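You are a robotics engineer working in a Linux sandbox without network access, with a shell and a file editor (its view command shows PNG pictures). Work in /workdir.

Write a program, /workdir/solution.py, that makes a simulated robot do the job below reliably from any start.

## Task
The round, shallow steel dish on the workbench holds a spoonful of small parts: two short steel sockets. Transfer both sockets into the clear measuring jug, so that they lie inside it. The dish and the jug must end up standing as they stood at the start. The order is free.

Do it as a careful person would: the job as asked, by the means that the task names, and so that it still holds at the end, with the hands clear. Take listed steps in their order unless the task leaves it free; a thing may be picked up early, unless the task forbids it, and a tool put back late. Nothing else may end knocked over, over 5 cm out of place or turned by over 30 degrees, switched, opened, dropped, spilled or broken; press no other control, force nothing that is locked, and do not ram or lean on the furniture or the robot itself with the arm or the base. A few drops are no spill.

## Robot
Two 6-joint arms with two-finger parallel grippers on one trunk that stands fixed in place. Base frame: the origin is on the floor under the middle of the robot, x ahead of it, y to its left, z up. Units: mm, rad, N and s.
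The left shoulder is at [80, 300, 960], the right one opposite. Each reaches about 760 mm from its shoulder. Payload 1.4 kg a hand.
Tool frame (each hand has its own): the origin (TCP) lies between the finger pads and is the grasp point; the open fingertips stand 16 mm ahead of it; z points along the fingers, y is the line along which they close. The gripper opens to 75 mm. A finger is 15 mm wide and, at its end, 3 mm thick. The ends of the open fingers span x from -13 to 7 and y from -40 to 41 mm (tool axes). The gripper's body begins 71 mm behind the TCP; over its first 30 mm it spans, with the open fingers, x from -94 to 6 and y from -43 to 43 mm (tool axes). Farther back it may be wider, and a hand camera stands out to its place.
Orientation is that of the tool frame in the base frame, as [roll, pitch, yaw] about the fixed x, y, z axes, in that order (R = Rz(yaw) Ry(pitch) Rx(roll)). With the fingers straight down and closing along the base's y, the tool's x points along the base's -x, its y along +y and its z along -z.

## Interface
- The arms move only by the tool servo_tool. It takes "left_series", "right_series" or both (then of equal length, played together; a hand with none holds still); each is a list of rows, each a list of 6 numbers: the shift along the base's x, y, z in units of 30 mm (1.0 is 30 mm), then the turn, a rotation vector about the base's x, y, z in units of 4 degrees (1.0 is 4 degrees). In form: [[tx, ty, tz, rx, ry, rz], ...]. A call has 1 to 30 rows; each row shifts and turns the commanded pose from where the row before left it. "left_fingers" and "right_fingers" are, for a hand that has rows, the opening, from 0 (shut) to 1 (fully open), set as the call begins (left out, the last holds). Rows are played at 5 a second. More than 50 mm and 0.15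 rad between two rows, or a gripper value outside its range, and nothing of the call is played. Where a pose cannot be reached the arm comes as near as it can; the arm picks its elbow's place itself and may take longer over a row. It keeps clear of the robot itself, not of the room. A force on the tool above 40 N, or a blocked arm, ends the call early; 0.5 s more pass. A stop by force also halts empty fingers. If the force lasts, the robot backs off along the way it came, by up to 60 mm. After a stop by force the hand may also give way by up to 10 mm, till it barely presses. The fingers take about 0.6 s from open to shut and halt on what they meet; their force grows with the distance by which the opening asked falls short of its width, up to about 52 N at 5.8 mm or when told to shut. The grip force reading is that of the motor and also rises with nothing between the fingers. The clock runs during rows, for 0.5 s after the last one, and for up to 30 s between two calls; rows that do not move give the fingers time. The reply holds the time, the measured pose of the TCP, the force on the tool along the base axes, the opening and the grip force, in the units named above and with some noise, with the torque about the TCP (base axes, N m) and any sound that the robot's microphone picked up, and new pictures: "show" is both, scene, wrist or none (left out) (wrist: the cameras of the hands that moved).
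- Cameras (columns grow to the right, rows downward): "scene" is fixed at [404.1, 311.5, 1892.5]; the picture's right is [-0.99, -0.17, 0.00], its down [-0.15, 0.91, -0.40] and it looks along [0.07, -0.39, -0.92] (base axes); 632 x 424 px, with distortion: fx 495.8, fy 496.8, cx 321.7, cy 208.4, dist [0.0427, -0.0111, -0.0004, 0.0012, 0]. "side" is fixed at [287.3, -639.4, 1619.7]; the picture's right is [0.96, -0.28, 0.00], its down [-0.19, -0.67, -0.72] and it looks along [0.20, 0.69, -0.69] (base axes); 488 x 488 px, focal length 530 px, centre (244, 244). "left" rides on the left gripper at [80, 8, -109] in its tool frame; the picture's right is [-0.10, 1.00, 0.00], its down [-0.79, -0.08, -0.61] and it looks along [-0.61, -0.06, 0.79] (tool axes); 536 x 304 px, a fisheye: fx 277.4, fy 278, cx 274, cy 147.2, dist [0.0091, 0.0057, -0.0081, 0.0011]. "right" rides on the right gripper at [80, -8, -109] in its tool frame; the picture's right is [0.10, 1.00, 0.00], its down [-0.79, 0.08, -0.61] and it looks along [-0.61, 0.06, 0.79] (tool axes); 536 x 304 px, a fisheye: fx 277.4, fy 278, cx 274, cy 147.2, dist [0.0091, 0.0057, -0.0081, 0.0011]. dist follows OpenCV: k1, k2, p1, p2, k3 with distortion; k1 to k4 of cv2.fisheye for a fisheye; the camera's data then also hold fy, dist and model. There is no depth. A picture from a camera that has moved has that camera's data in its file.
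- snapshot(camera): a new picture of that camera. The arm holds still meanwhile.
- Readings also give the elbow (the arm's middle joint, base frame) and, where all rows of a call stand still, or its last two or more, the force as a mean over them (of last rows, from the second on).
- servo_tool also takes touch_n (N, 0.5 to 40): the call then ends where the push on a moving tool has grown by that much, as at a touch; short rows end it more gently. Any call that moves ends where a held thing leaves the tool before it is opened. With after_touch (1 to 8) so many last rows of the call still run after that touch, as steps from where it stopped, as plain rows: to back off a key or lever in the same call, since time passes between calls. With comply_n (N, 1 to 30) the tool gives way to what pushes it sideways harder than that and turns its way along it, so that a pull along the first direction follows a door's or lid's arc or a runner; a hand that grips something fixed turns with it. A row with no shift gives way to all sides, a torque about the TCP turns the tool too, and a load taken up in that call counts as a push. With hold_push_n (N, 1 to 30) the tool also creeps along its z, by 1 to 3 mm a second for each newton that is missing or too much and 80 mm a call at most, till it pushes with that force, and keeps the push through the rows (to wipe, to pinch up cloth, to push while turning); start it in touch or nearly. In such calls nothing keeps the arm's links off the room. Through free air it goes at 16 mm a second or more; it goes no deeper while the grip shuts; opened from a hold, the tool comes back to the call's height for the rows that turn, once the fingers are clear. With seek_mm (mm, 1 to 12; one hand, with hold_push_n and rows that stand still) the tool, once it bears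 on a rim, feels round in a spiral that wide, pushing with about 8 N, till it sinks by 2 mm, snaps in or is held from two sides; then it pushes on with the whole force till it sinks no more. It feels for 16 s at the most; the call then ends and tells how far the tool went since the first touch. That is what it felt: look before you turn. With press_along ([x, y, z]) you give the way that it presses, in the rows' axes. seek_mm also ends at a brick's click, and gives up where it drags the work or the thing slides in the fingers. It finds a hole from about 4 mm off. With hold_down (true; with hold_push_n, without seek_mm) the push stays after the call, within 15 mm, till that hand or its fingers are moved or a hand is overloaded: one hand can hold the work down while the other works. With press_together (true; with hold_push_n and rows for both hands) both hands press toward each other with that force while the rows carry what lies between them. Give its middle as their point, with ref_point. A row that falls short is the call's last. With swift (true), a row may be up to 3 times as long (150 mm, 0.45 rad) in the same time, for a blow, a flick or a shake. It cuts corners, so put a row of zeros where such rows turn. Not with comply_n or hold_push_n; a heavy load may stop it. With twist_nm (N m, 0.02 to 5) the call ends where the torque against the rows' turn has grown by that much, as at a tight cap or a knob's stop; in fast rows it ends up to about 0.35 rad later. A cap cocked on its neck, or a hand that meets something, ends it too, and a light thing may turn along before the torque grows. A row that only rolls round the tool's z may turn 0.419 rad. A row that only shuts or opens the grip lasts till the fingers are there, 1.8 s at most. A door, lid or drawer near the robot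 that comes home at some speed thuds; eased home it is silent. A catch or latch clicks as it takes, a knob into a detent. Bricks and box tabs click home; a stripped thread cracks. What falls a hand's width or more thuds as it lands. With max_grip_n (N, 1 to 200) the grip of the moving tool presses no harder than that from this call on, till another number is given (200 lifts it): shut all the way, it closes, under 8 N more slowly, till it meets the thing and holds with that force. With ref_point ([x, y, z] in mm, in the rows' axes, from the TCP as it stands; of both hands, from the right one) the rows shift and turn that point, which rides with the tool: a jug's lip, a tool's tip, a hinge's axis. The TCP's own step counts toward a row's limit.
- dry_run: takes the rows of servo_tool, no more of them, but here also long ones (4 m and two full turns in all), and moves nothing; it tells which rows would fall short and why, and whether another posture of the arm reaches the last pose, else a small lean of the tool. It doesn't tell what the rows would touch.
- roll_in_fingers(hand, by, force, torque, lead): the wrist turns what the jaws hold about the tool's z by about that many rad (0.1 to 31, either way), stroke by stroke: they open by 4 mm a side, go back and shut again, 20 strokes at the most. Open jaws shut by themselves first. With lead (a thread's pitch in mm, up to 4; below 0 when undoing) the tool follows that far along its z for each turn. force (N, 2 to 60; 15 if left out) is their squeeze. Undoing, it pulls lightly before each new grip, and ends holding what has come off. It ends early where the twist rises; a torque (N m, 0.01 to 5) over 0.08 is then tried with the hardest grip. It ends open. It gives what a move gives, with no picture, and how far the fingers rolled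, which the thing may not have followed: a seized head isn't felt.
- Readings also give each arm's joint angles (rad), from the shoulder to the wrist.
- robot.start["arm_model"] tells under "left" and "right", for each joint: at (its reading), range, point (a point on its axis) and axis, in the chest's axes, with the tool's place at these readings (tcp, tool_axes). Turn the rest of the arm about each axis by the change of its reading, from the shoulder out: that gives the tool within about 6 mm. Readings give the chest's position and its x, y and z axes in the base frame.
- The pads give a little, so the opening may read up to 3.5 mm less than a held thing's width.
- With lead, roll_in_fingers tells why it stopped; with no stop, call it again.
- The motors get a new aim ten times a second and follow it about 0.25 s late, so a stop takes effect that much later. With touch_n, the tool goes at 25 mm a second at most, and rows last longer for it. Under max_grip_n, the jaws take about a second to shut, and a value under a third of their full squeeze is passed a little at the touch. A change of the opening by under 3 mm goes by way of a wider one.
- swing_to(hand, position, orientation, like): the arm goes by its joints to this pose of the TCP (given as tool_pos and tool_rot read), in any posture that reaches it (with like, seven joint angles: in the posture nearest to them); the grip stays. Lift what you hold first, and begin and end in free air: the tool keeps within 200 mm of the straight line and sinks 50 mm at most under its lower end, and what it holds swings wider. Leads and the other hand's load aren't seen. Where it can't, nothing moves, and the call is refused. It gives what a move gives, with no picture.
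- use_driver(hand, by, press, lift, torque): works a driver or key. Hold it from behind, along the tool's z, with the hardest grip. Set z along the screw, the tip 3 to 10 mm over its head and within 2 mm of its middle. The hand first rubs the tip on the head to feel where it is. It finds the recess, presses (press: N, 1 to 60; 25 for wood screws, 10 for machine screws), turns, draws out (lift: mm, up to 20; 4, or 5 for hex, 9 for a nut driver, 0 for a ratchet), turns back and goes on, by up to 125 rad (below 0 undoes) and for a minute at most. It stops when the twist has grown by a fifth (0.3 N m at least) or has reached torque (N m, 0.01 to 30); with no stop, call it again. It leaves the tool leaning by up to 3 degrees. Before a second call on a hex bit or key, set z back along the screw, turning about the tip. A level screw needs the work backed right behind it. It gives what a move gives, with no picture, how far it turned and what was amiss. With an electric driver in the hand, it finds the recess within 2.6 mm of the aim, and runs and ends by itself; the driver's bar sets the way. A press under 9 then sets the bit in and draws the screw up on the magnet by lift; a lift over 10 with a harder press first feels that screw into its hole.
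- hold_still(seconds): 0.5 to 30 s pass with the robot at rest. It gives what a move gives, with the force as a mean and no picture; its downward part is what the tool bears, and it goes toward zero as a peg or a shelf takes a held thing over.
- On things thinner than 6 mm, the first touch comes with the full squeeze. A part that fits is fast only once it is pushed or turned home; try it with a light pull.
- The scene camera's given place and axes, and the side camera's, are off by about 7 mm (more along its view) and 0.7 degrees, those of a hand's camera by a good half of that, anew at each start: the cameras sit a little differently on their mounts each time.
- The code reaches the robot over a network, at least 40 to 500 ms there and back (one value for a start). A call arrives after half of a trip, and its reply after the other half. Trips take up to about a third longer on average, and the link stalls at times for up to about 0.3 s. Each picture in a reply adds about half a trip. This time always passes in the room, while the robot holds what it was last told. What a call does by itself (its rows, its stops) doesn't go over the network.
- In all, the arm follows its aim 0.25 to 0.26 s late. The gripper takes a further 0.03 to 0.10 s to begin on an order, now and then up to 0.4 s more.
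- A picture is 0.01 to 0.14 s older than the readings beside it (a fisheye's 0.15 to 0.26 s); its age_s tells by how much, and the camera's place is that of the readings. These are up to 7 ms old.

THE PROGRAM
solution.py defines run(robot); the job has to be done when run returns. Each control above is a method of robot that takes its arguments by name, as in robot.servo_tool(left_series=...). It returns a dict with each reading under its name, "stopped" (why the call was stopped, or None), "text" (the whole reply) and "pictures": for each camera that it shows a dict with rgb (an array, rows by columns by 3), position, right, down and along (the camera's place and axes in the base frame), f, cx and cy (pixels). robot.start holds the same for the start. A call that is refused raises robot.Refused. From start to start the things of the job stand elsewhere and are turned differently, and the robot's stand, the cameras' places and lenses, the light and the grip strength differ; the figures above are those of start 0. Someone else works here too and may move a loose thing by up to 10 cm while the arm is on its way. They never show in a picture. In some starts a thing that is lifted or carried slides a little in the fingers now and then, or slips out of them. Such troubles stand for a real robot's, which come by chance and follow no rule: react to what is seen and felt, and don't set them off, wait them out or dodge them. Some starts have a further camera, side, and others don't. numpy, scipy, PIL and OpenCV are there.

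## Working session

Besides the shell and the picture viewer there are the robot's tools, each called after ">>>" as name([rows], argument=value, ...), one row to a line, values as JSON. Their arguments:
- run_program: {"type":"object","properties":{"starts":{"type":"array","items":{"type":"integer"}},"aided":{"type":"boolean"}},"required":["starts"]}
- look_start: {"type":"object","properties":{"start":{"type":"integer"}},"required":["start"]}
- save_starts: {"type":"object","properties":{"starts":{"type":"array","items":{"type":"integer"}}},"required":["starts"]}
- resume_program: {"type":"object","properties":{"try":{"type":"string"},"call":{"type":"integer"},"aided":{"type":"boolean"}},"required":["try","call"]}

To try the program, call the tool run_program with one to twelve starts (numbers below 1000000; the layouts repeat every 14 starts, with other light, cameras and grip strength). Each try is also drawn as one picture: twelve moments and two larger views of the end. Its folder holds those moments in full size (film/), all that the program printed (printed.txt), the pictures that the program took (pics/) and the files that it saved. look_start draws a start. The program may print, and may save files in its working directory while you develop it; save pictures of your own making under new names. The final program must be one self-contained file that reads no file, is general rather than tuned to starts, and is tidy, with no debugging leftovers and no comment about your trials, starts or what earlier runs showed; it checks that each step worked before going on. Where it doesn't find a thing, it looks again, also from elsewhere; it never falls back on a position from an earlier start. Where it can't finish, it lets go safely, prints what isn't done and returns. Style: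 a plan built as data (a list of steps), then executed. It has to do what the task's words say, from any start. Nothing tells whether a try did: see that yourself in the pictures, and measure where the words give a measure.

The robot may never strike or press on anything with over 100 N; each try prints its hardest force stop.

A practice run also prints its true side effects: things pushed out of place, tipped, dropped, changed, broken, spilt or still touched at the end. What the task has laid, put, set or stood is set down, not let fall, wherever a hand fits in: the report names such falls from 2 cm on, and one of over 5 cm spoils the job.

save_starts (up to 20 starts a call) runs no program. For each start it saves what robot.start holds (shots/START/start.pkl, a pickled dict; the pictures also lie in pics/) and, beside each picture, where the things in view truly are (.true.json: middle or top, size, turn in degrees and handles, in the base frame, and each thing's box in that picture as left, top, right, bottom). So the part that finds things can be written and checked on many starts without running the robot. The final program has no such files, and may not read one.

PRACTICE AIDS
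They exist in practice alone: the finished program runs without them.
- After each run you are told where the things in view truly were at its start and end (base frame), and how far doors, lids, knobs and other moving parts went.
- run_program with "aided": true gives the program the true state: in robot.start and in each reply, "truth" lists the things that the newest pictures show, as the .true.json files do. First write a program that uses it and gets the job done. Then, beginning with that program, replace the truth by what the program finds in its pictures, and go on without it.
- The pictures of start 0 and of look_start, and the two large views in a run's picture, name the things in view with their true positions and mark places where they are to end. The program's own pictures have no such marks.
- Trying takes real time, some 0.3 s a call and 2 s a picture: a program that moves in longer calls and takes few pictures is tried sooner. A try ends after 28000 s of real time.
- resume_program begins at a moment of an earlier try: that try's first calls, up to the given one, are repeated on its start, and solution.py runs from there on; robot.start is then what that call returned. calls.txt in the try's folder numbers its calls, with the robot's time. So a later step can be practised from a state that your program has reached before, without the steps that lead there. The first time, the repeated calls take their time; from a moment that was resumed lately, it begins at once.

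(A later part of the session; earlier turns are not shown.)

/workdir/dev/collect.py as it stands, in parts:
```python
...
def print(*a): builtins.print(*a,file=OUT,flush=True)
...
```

>>> run_program(starts=[70000,70001,70002,70003,70004,70005,70006,70007,70008,70009,70010,70011])

```text
start 70000: the program ran to its end; ended at 89 s after 37 calls; force stops 0; side effects: none; picture: runs/027_start70000/film.png
truly, at the start (base frame, mm): socket middle [550.0, 195.0, 908.0], turned -180.0 degrees; measuring jug middle [582.0, -155.0, 952.0], turned -44.0 degrees; socket middle [550.0, 245.0, 908.0], turned -180.0 degrees; steel parts dish middle [560.0, 220.0, 901.0], turned 180.0 degrees; vernier caliper middle [645.0, 550.0, 882.0], turned -90.0 degrees; caliper slide middle [655.0, 616.0, 884.0], slid to 20.0 (shut 0.0, open 150.0); oiling brush middle [826.0, -310.0, 888.0], turned -175.0 degrees; sanding block middle [766.0, -50.0, 895.0], turned -100.0 degrees; parts scale tare button middle [840.0, 365.0, 899.0], slid to -0.0 (shut 0.0, open 2.0); batch card middle [826.0, 170.0, 881.0], turned -85.0 degrees
truly, at the end (base frame, mm): socket middle [554.0, -123.0, 895.0], turned -139.0 degrees; measuring jug middle [581.0, -154.0, 952.0], turned -44.0 degrees; socket middle [580.0, -174.0, 894.0], turned -158.0 degrees; steel parts dish middle [560.0, 220.0, 901.0], turned -180.0 degrees; vernier caliper middle [645.0, 550.0, 882.0], turned -90.0 degrees; caliper slide middle [655.0, 616.0, 884.0], slid to 20.0 (shut 0.0, open 150.0)
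truly, parts that move: caliper slide slides from 0 (shut) to 150 (open) mm: 20 at the start, 20 to 20 on the way, 20 at the end; parts scale tare button slides from 0 (shut) to 2 (open) mm: -0 at the start, -0 to -0 on the way, -0 at the end; middle workbench drawer slides from 0 (shut) to 565 (open) mm: 0 at the start, 0 to 0 on the way, 0 at the end; left workbench drawer slides from 0 (shut) to 565 (open) mm: 0 at the start, 0 to 0 on the way, 0 at the end
Both sockets lie in the jug.

start 70001: the program ran to its end; ended at 114 s after 44 calls; force stops 0; side effects: none; picture: runs/027_start70001/film.png
truly, at the start (base frame, mm): socket middle [610.0, 189.0, 908.0], turned -180.0 degrees; measuring jug middle [639.0, -83.0, 952.0], turned 78.0 degrees; socket middle [610.0, 239.0, 908.0], turned -180.0 degrees; steel parts dish middle [620.0, 214.0, 901.0], turned 180.0 degrees; vernier caliper middle [645.0, 500.0, 882.0], turned -90.0 degrees; caliper slide middle [655.0, 566.0, 884.0], slid to 20.0 (shut 0.0, open 150.0); parts scale tare button middle [840.0, 315.0, 899.0], slid to -0.0 (shut 0.0, open 2.0); middle workbench drawer middle [745.0, -50.0, 755.0], slid to 0.0 (shut 0.0, open 565.0)
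truly, at the end (base frame, mm): socket middle [659.0, -79.0, 895.0], turned 64.0 degrees; measuring jug middle [638.0, -83.0, 952.0], turned 79.0 degrees; socket middle [608.0, -107.0, 894.0], turned -137.0 degrees; vernier caliper middle [645.0, 500.0, 882.0], turned -90.0 degrees; caliper slide middle [655.0, 566.0, 884.0], slid to 20.0 (shut 0.0, open 150.0); steel parts dish middle [620.0, 214.0, 901.0], turned -180.0 degrees
truly, parts that move: caliper slide slides from 0 (shut) to 150 (open) mm: 20 at the start, 20 to 20 on the way, 20 at the end; parts scale tare button slides from 0 (shut) to 2 (open) mm: -0 at the start, -0 to -0 on the way, -0 at the end; middle workbench drawer slides from 0 (shut) to 565 (open) mm: 0 at the start, 0 to 0 on the way, 0 at the end; left workbench drawer slides from 0 (shut) to 565 (open) mm: 0 at the start, 0 to 0 on the way, 0 at the end
close_in: a socket is no longer where it was seen
Both sockets lie in the jug.

start 70002: the program ran to its end; ended at 94 s after 37 calls; force stops 0; side effects: none; picture: runs/027_start70002/film.png
truly, at the start (base frame, mm): socket middle [610.0, 39.0, 908.0], turned -180.0 degrees; measuring jug middle [563.0, -251.0, 952.0], turned -5.0 degrees; socket middle [610.0, 89.0, 908.0], turned -180.0 degrees; vernier caliper middle [645.0, 450.0, 882.0], turned -90.0 degrees; steel parts dish middle [620.0, 64.0, 901.0], turned 180.0 degrees; caliper slide middle [655.0, 516.0, 884.0], slid to 20.0 (shut 0.0, open 150.0); left workbench drawer middle [745.0, 505.0, 755.0], slid to 0.0 (shut 0.0, open 565.0); parts scale tare button middle [840.0, 265.0, 899.0], slid to -0.0 (shut 0.0, open 2.0)
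truly, at the end (base frame, mm): socket middle [551.0, -278.0, 895.0], turned 166.0 degrees; measuring jug middle [563.0, -251.0, 952.0], turned -5.0 degrees; socket middle [539.0, -225.0, 898.0], turned -178.0 degrees; caliper slide middle [655.0, 516.0, 884.0], slid to 20.0 (shut 0.0, open 150.0); vernier caliper middle [645.0, 450.0, 882.0], turned -90.0 degrees
truly, parts that move: caliper slide slides from 0 (shut) to 150 (open) mm: 20 at the start, 20 to 20 on the way, 20 at the end; left workbench drawer slides from 0 (shut) to 565 (open) mm: 0 at the start, 0 to 0 on the way, 0 at the end; parts scale tare button slides from 0 (shut) to 2 (open) mm: -0 at the start, -0 to -0 on the way, -0 at the end; middle workbench drawer slides from 0 (shut) to 565 (open) mm: 0 at the start, 0 to 0 on the way, 0 at the end
Both sockets lie in the jug.

start 70003: the program ran to its end; ended at 87 s after 37 calls; force stops 0; side effects: none; picture: runs/027_start70003/film.png
truly, at the start (base frame, mm): socket middle [586.0, 195.0, 908.0], turned -180.0 degrees; measuring jug middle [610.0, 33.0, 952.0], turned -34.0 degrees; socket middle [586.0, 245.0, 908.0], turned -180.0 degrees; steel parts dish middle [596.0, 220.0, 901.0], turned 180.0 degrees; vernier caliper middle [695.0, 550.0, 882.0], turned -90.0 degrees; caliper slide middle [705.0, 616.0, 884.0], slid to 20.0 (shut 0.0, open 150.0)
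truly, at the end (base frame, mm): socket middle [574.0, 59.0, 895.0], turned -147.0 degrees; measuring jug middle [610.0, 33.0, 952.0], turned -34.0 degrees; socket middle [615.0, 37.0, 894.0], turned 124.0 degrees; steel parts dish middle [596.0, 220.0, 901.0], turned -180.0 degrees
truly, parts that move: caliper slide slides from 0 (shut) to 150 (open) mm: 20 at the start, 20 to 20 on the way, 20 at the end; parts scale tare button slides from 0 (shut) to 2 (open) mm: -0 at the start, -0 to -0 on the way, -0 at the end; middle workbench drawer slides from 0 (shut) to 565 (open) mm: 0 at the start, 0 to 0 on the way, 0 at the end; left workbench drawer slides from 0 (shut) to 565 (open) mm: 0 at the start, 0 to 0 on the way, 0 at the end
Both sockets lie in the jug.

start 70004: the program ran to its end; ended at 92 s after 37 calls; force stops 0; side effects: none; picture: runs/027_start70004/film.png
truly, at the start (base frame, mm): socket middle [589.0, 95.0, 908.0], turned -180.0 degrees; measuring jug middle [612.0, -165.0, 952.0], turned 178.0 degrees; socket middle [589.0, 145.0, 908.0], turned -180.0 degrees; steel parts dish middle [599.0, 120.0, 901.0], turned 180.0 degrees; vernier caliper middle [695.0, 450.0, 882.0], turned -90.0 degrees; caliper slide middle [705.0, 516.0, 884.0], slid to 20.0 (shut 0.0, open 150.0); sanding block middle [805.0, -150.0, 895.0], turned -100.0 degrees
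truly, at the end (base frame, mm): socket middle [634.0, -138.0, 895.0], turned -16.0 degrees; measuring jug middle [612.0, -164.0, 952.0], turned 179.0 degrees; socket middle [595.0, -153.0, 894.0], turned 159.0 degrees; vernier caliper middle [695.0, 450.0, 882.0], turned -90.0 degrees
truly, parts that move: caliper slide slides from 0 (shut) to 150 (open) mm: 20 at the start, 20 to 20 on the way, 20 at the end; parts scale tare button slides from 0 (shut) to 2 (open) mm: -0 at the start, -0 to -0 on the way, -0 at the end; middle workbench drawer slides from 0 (shut) to 565 (open) mm: 0 at the start, 0 to 0 on the way, 0 at the end; left workbench drawer slides from 0 (shut) to 565 (open) mm: 0 at the start, 0 to 0 on the way, 0 at the end
Both sockets lie in the jug.

start 70005: the program ran to its end; ended at 104 s after 44 calls; force stops 0; side effects: none; picture: runs/027_start70005/film.png
truly, at the start (base frame, mm): socket middle [610.0, 242.0, 908.0], turned -180.0 degrees; measuring jug middle [565.0, 75.0, 952.0], turned -39.0 degrees; socket middle [610.0, 292.0, 908.0], turned -180.0 degrees; steel parts dish middle [620.0, 267.0, 901.0], turned 180.0 degrees; vernier caliper middle [645.0, 550.0, 882.0], turned -90.0 degrees; caliper slide middle [655.0, 616.0, 884.0], slid to 20.0 (shut 0.0, open 150.0)
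truly, at the end (base frame, mm): socket middle [535.0, 85.0, 898.0], turned 156.0 degrees; measuring jug middle [565.0, 75.0, 952.0], turned -39.0 degrees; socket middle [583.0, 72.0, 894.0], turned 66.0 degrees; steel parts dish middle [620.0, 267.0, 901.0], turned -180.0 degrees; vernier caliper middle [645.0, 550.0, 882.0], turned -90.0 degrees; caliper slide middle [655.0, 616.0, 884.0], slid to 20.0 (shut 0.0, open 150.0)
truly, parts that move: caliper slide slides from 0 (shut) to 150 (open) mm: 20 at the start, 20 to 20 on the way, 20 at the end; parts scale tare button slides from 0 (shut) to 2 (open) mm: -0 at the start, -0 to -0 on the way, -0 at the end; middle workbench drawer slides from 0 (shut) to 565 (open) mm: 0 at the start, 0 to 0 on the way, 0 at the end; left workbench drawer slides from 0 (shut) to 565 (open) mm: 0 at the start, 0 to 0 on the way, 0 at the end
close_in: a socket is no longer where it was seen
Both sockets lie in the jug.

start 70006: the program ran to its end; ended at 86 s after 37 calls; force stops 0; side effects: none; picture: runs/027_start70006/film.png
truly, at the start (base frame, mm): socket middle [618.0, 95.0, 908.0], turned -180.0 degrees; measuring jug middle [667.0, -123.0, 952.0], turned -87.0 degrees; socket middle [618.0, 145.0, 908.0], turned -180.0 degrees; steel parts dish middle [628.0, 120.0, 901.0], turned 180.0 degrees; vernier caliper middle [695.0, 450.0, 882.0], turned -90.0 degrees; caliper slide middle [705.0, 516.0, 884.0], slid to 20.0 (shut 0.0, open 150.0)
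truly, at the end (base frame, mm): socket middle [632.0, -99.0, 911.0], turned 105.0 degrees; measuring jug middle [666.0, -122.0, 952.0], turned -86.0 degrees; socket middle [650.0, -96.0, 898.0], turned 48.0 degrees
truly, parts that move: caliper slide slides from 0 (shut) to 150 (open) mm: 20 at the start, 20 to 20 on the way, 20 at the end; parts scale tare button slides from 0 (shut) to 2 (open) mm: -0 at the start, -0 to -0 on the way, -0 at the end; middle workbench drawer slides from 0 (shut) to 565 (open) mm: 0 at the start, 0 to 0 on the way, 0 at the end; left workbench drawer slides from 0 (shut) to 565 (open) mm: 0 at the start, 0 to 0 on the way, 0 at the end
Both sockets lie in the jug.

start 70007: the program ran to its end; ended at 90 s after 37 calls; force stops 0; side effects: none; picture: runs/027_start70007/film.png
truly, at the start (base frame, mm): socket middle [610.0, 204.0, 908.0], turned -180.0 degrees; measuring jug middle [568.0, -111.0, 952.0], turned 152.0 degrees; socket middle [610.0, 254.0, 908.0], turned -180.0 degrees; steel parts dish middle [620.0, 229.0, 901.0], turned 180.0 degrees; vernier caliper middle [645.0, 500.0, 882.0], turned -90.0 degrees; caliper slide middle [655.0, 566.0, 884.0], slid to 20.0 (shut 0.0, open 150.0); parts scale tare button middle [840.0, 315.0, 899.0], slid to -0.0 (shut 0.0, open 2.0); middle workbench drawer middle [745.0, -50.0, 755.0], slid to 0.0 (shut 0.0, open 565.0)
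truly, at the end (base frame, mm): socket middle [561.0, -132.0, 895.0], turned 176.0 degrees; measuring jug middle [568.0, -110.0, 952.0], turned 151.0 degrees; socket middle [578.0, -85.0, 894.0], turned -177.0 degrees; vernier caliper middle [645.0, 500.0, 882.0], turned -90.0 degrees; caliper slide middle [655.0, 566.0, 884.0], slid to 20.0 (shut 0.0, open 150.0); steel parts dish middle [620.0, 228.0, 901.0], turned -180.0 degrees
truly, parts that move: caliper slide slides from 0 (shut) to 150 (open) mm: 20 at the start, 20 to 20 on the way, 20 at the end; parts scale tare button slides from 0 (shut) to 2 (open) mm: -0 at the start, -0 to -0 on the way, -0 at the end; middle workbench drawer slides from 0 (shut) to 565 (open) mm: 0 at the start, 0 to 0 on the way, 0 at the end; left workbench drawer slides from 0 (shut) to 565 (open) mm: 0 at the start, 0 to 0 on the way, 0 at the end
Both sockets lie in the jug.

start 70008: the program ran to its end; ended at 85 s after 35 calls; force stops 0; side effects: none; picture: runs/027_start70008/film.png
truly, at the start (base frame, mm): socket middle [610.0, 219.0, 908.0], turned -180.0 degrees; measuring jug middle [588.0, -89.0, 952.0], turned 41.0 degrees; socket middle [610.0, 269.0, 908.0], turned -180.0 degrees; steel parts dish middle [620.0, 244.0, 901.0], turned 180.0 degrees; vernier caliper middle [645.0, 500.0, 882.0], turned -90.0 degrees; caliper slide middle [655.0, 566.0, 884.0], slid to 20.0 (shut 0.0, open 150.0); parts scale tare button middle [840.0, 315.0, 899.0], slid to -0.0 (shut 0.0, open 2.0); middle workbench drawer middle [745.0, -50.0, 755.0], slid to 0.0 (shut 0.0, open 565.0)
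truly, at the end (base frame, mm): socket middle [600.0, -113.0, 895.0], turned -123.0 degrees; measuring jug middle [588.0, -89.0, 952.0], turned 41.0 degrees; socket middle [558.0, -90.0, 894.0], turned 69.0 degrees; vernier caliper middle [645.0, 500.0, 882.0], turned -90.0 degrees; caliper slide middle [655.0, 566.0, 884.0], slid to 20.0 (shut 0.0, open 150.0); steel parts dish middle [620.0, 244.0, 901.0], turned -180.0 degrees
truly, parts that move: caliper slide slides from 0 (shut) to 150 (open) mm: 20 at the start, 20 to 20 on the way, 20 at the end; parts scale tare button slides from 0 (shut) to 2 (open) mm: -0 at the start, -0 to -0 on the way, -0 at the end; middle workbench drawer slides from 0 (shut) to 565 (open) mm: 0 at the start, 0 to 0 on the way, 0 at the end; left workbench drawer slides from 0 (shut) to 565 (open) mm: 0 at the start, 0 to 0 on the way, 0 at the end
Both sockets lie in the jug.

start 70009: the program ran to its end; ended at 105 s after 44 calls; force stops 0; side effects: none; picture: runs/027_start70009/film.png
truly, at the start (base frame, mm): socket middle [610.0, 192.0, 908.0], turned -180.0 degrees; measuring jug middle [612.0, -13.0, 952.0], turned 20.0 degrees; socket middle [610.0, 242.0, 908.0], turned -180.0 degrees; steel parts dish middle [620.0, 217.0, 901.0], turned 180.0 degrees; vernier caliper middle [645.0, 500.0, 882.0], turned -90.0 degrees; caliper slide middle [655.0, 566.0, 884.0], slid to 20.0 (shut 0.0, open 150.0); parts scale tare button middle [840.0, 315.0, 899.0], slid to -0.0 (shut 0.0, open 2.0); middle workbench drawer middle [745.0, -50.0, 755.0], slid to 0.0 (shut 0.0, open 565.0)
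truly, at the end (base frame, mm): socket middle [568.0, -16.0, 895.0], turned 65.0 degrees; measuring jug middle [611.0, -13.0, 952.0], turned 19.0 degrees; socket middle [618.0, 5.0, 894.0], turned 152.0 degrees; vernier caliper middle [645.0, 500.0, 882.0], turned -90.0 degrees; caliper slide middle [655.0, 566.0, 884.0], slid to 20.0 (shut 0.0, open 150.0); steel parts dish middle [620.0, 217.0, 901.0], turned -180.0 degrees
truly, parts that move: caliper slide slides from 0 (shut) to 150 (open) mm: 20 at the start, 20 to 20 on the way, 20 at the end; parts scale tare button slides from 0 (shut) to 2 (open) mm: -0 at the start, -0 to -0 on the way, -0 at the end; middle workbench drawer slides from 0 (shut) to 565 (open) mm: 0 at the start, 0 to 0 on the way, 0 at the end; left workbench drawer slides from 0 (shut) to 565 (open) mm: 0 at the start, 0 to 0 on the way, 0 at the end
close_in: a socket is no longer where it was seen
Both sockets lie in the jug.

start 70010: the program ran to its end; ended at 106 s after 37 calls; force stops 0; side effects: none; picture: runs/027_start70010/film.png
truly, at the start (base frame, mm): socket middle [640.0, 95.0, 908.0], turned -180.0 degrees; measuring jug middle [616.0, -163.0, 952.0], turned 102.0 degrees; socket middle [640.0, 145.0, 908.0], turned -180.0 degrees; steel parts dish middle [650.0, 120.0, 901.0], turned 180.0 degrees; vernier caliper middle [645.0, 450.0, 882.0], turned -90.0 degrees; caliper slide middle [655.0, 516.0, 884.0], slid to 20.0 (shut 0.0, open 150.0); middle workbench drawer middle [745.0, -100.0, 755.0], slid to 0.0 (shut 0.0, open 565.0); left workbench drawer middle [745.0, 505.0, 755.0], slid to 0.0 (shut 0.0, open 565.0); parts scale tare button middle [840.0, 265.0, 899.0], slid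 to -0.0 (shut 0.0, open 2.0)
truly, at the end (base frame, mm): socket middle [650.0, -175.0, 895.0], turned 103.0 degrees; measuring jug middle [616.0, -162.0, 952.0], turned 102.0 degrees; socket middle [607.0, -172.0, 894.0], turned 68.0 degrees; caliper slide middle [655.0, 516.0, 884.0], slid to 20.0 (shut 0.0, open 150.0); vernier caliper middle [645.0, 450.0, 882.0], turned -90.0 degrees
truly, parts that move: caliper slide slides from 0 (shut) to 150 (open) mm: 20 at the start, 20 to 20 on the way, 20 at the end; middle workbench drawer slides from 0 (shut) to 565 (open) mm: 0 at the start, 0 to 0 on the way, 0 at the end; left workbench drawer slides from 0 (shut) to 565 (open) mm: 0 at the start, 0 to 0 on the way, 0 at the end; parts scale tare button slides from 0 (shut) to 2 (open) mm: -0 at the start, -0 to -0 on the way, -0 at the end
Both sockets lie in the jug.

start 70011: the program ran to its end; ended at 94 s after 37 calls; force stops 0; side effects: none; picture: runs/027_start70011/film.png
truly, at the start (base frame, mm): socket middle [610.0, 186.0, 908.0], turned -180.0 degrees; measuring jug middle [565.0, -49.0, 952.0], turned 18.0 degrees; socket middle [610.0, 236.0, 908.0], turned -180.0 degrees; steel parts dish middle [620.0, 211.0, 901.0], turned 180.0 degrees; vernier caliper middle [645.0, 500.0, 882.0], turned -90.0 degrees; caliper slide middle [655.0, 566.0, 884.0], slid to 20.0 (shut 0.0, open 150.0); parts scale tare button middle [840.0, 315.0, 899.0], slid to -0.0 (shut 0.0, open 2.0); middle workbench drawer middle [745.0, -50.0, 755.0], slid to 0.0 (shut 0.0, open 565.0); left workbench drawer middle [745.0, 555.0, 755.0], slid to 0.0 (shut 0.0, open 565.0)
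truly, at the end (base frame, mm): socket middle [556.0, -75.0, 895.0], turned -162.0 degrees; measuring jug middle [565.0, -49.0, 952.0], turned 18.0 degrees; socket middle [560.0, -35.0, 894.0], turned -1.0 degrees; vernier caliper middle [645.0, 500.0, 882.0], turned -90.0 degrees; caliper slide middle [655.0, 566.0, 884.0], slid to 20.0 (shut 0.0, open 150.0); steel parts dish middle [620.0, 211.0, 901.0], turned 180.0 degrees
truly, parts that move: caliper slide slides from 0 (shut) to 150 (open) mm: 20 at the start, 20 to 20 on the way, 20 at the end; parts scale tare button slides from 0 (shut) to 2 (open) mm: -0 at the start, -0 to -0 on the way, -0 at the end; middle workbench drawer slides from 0 (shut) to 565 (open) mm: 0 at the start, 0 to 0 on the way, 0 at the end; left workbench drawer slides from 0 (shut) to 565 (open) mm: 0 at the start, 0 to 0 on the way, 0 at the end
Both sockets lie in the jug.
```

```bash
cd /workdir; python - <<'EOF'
import numpy as np
# start: (socket1, socket2, jug middle xy, jug yaw at end, jug xy+yaw at start)
E={100:((547,-231,895),(532,-258,894),(563,-251,-5),(563,-251,-5)),101:((607,24,895),(584,29,894),(610,33,-34),(610,33,-34)),
102:((623,-139,895),(599,-156,894),(612,-164,178),(612,-165,178)),103:((554,81,898),(579,65,894),(565,75,-39),(565,75,-39)),
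104:((684,-92,895),(632,-99,898),(667,-122,-87),(667,-123,-87)),105:((589,-139,895),(566,-95,894),(568,-111,152),(568,-111,152)),
106:((590,-101,898),(549,-84,894),(588,-89,41),(588,-89,41)),107:((603,-38,895),(582,-10,894),(610,-11,16),(612,-13,20)),
108:((616,-206,895),(608,-156,894),(616,-162,102),(616,-163,102)),109:((576,-70,895),(528,-33,898),(565,-49,18),(565,-49,18)),
110:((583,-149,895),(566,-103,894),(574,-147,-97),(575,-148,-96)),111:((676,-71,896),(650,-96,898),(683,-118,-95),(683,-118,-95)),
1112:((641,-122,895),(643,-97,894),(667,-123,-87),(667,-123,-87)),1113:((562,-100,895),(611,-111,894),(568,-111,152),(568,-111,152)),
2114:((600,-136,895),(550,-138,894),(582,-155,-44),(582,-155,-44)),2115:((613,-119,895),(653,-81,894),(638,-82,78),(639,-83,78)),
3116:((561,-69,895),(549,-108,894),(588,-89,41),(588,-89,41)),3117:((573,-38,895),(606,-29,894),(612,-13,20),(612,-13,20)),
4118:((580,-244,895),(559,-221,894),(562,-250,-5),(563,-251,-5)),4119:((593,42,898),(617,30,894),(610,33,-34),(610,33,-34)),
5120:((634,-170,895),(585,-177,894),(616,-162,102),(616,-163,102)),5121:((547,-50,898),(537,-79,894),(565,-50,18),(565,-49,18)),
6122:((647,-156,895),(605,-165,898),(612,-164,179),(612,-165,178)),6123:((556,111,895),(560,60,894),(565,75,-39),(565,75,-39)),
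70000:((554,-123,895),(580,-174,894),(581,-154,-44),(582,-155,-44)),70001:((659,-79,895),(608,-107,894),(638,-83,79),(639,-83,78)),
70002:((551,-278,895),(539,-225,898),(563,-251,-5),(563,-251,-5)),70003:((574,59,895),(615,37,894),(610,33,-34),(610,33,-34)),
70004:((634,-138,895),(595,-153,894),(612,-164,179),(612,-165,178)),70005:((535,85,898),(583,72,894),(565,75,-39),(565,75,-39)),
70006:((632,-99,911),(650,-96,898),(666,-122,-86),(667,-123,-87)),70007:((561,-132,895),(578,-85,894),(568,-110,151),(568,-111,152)),
70008:((600,-113,895),(558,-90,894),(588,-89,41),(588,-89,41)),70009:((568,-16,895),(618,5,894),(611,-13,19),(612,-13,20)),
70010:((650,-175,895),(607,-172,894),(616,-162,102),(616,-163,102)),70011:((556,-75,895),(560,-35,894),(565,-49,18),(565,-49,18))}
R=[];S=[];T=[]
for k,(a,b,j,j0) in E.items():
    y=np.radians(j[2]); ax=np.array(j[:2])-15*np.array([np.cos(y),np.sin(y)])
    R+= [np.hypot(*(np.array(s[:2])-ax)) for s in (a,b)]; S.append(np.hypot(j[0]-j0[0],j[1]-j0[1])); T.append(abs(j[2]-j0[2]))
print(len(E),'max r',max(R),'max jug shift',max(S),'max turn',max(T))
EOF
cat runs/02[567]_*/printed.txt | sort | uniq -c; cmp solution.py runs/027_start70011/solution.py && echo same; ls runs/027_start70006/pics | tail -4
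```

```text
36 max r 35.14246529434516 max jug shift 2.8284271247461903 max turn 4
     36 Both sockets lie in the jug.
     16 close_in: a socket is no longer where it was seen
same
040_scene.json
040_scene.png
048_scene.json
048_scene.png
```

View /workdir/runs/027_start70006/film.png

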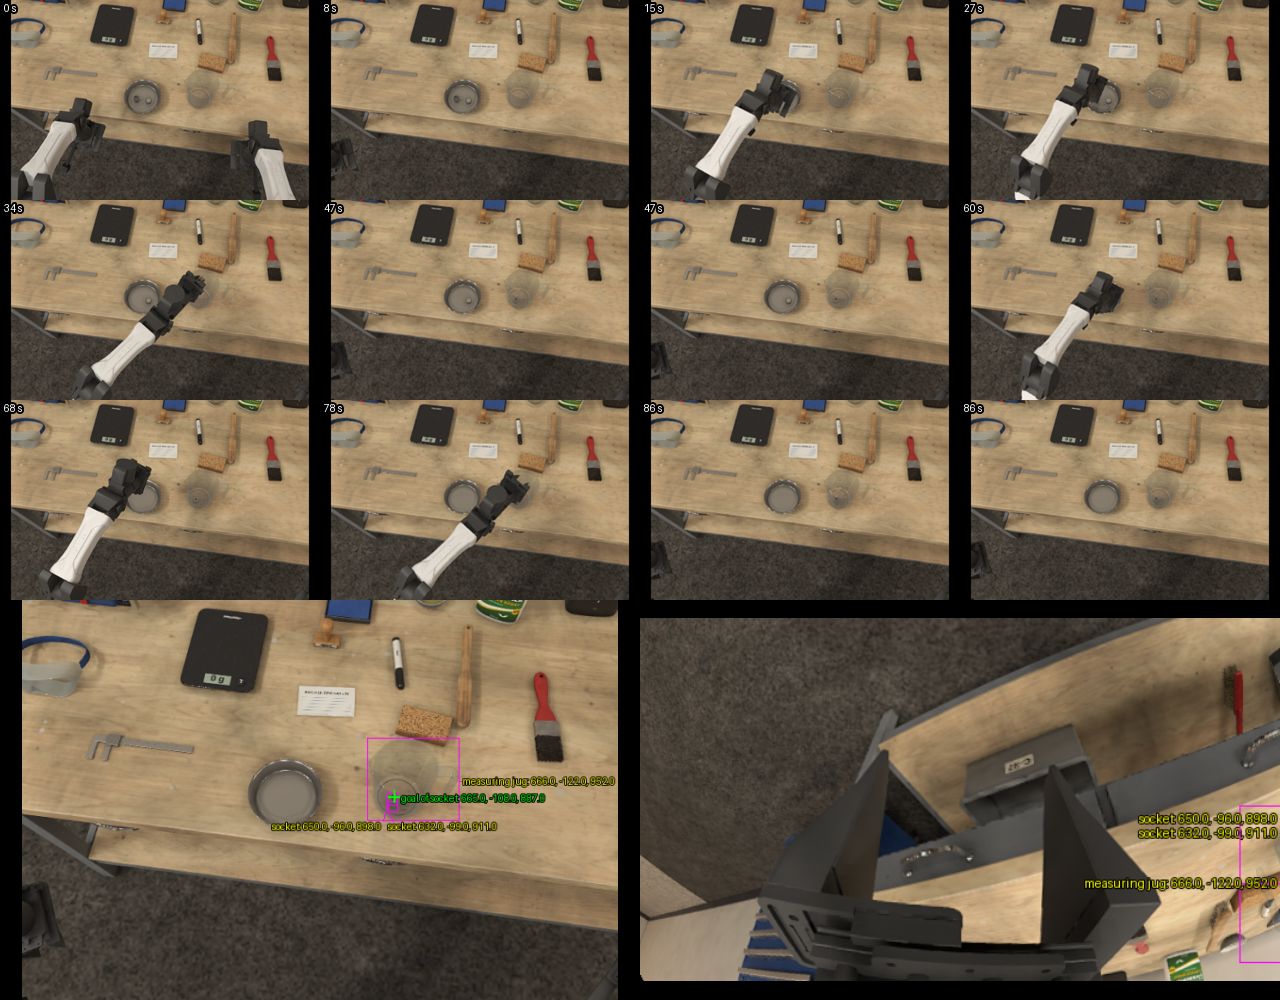

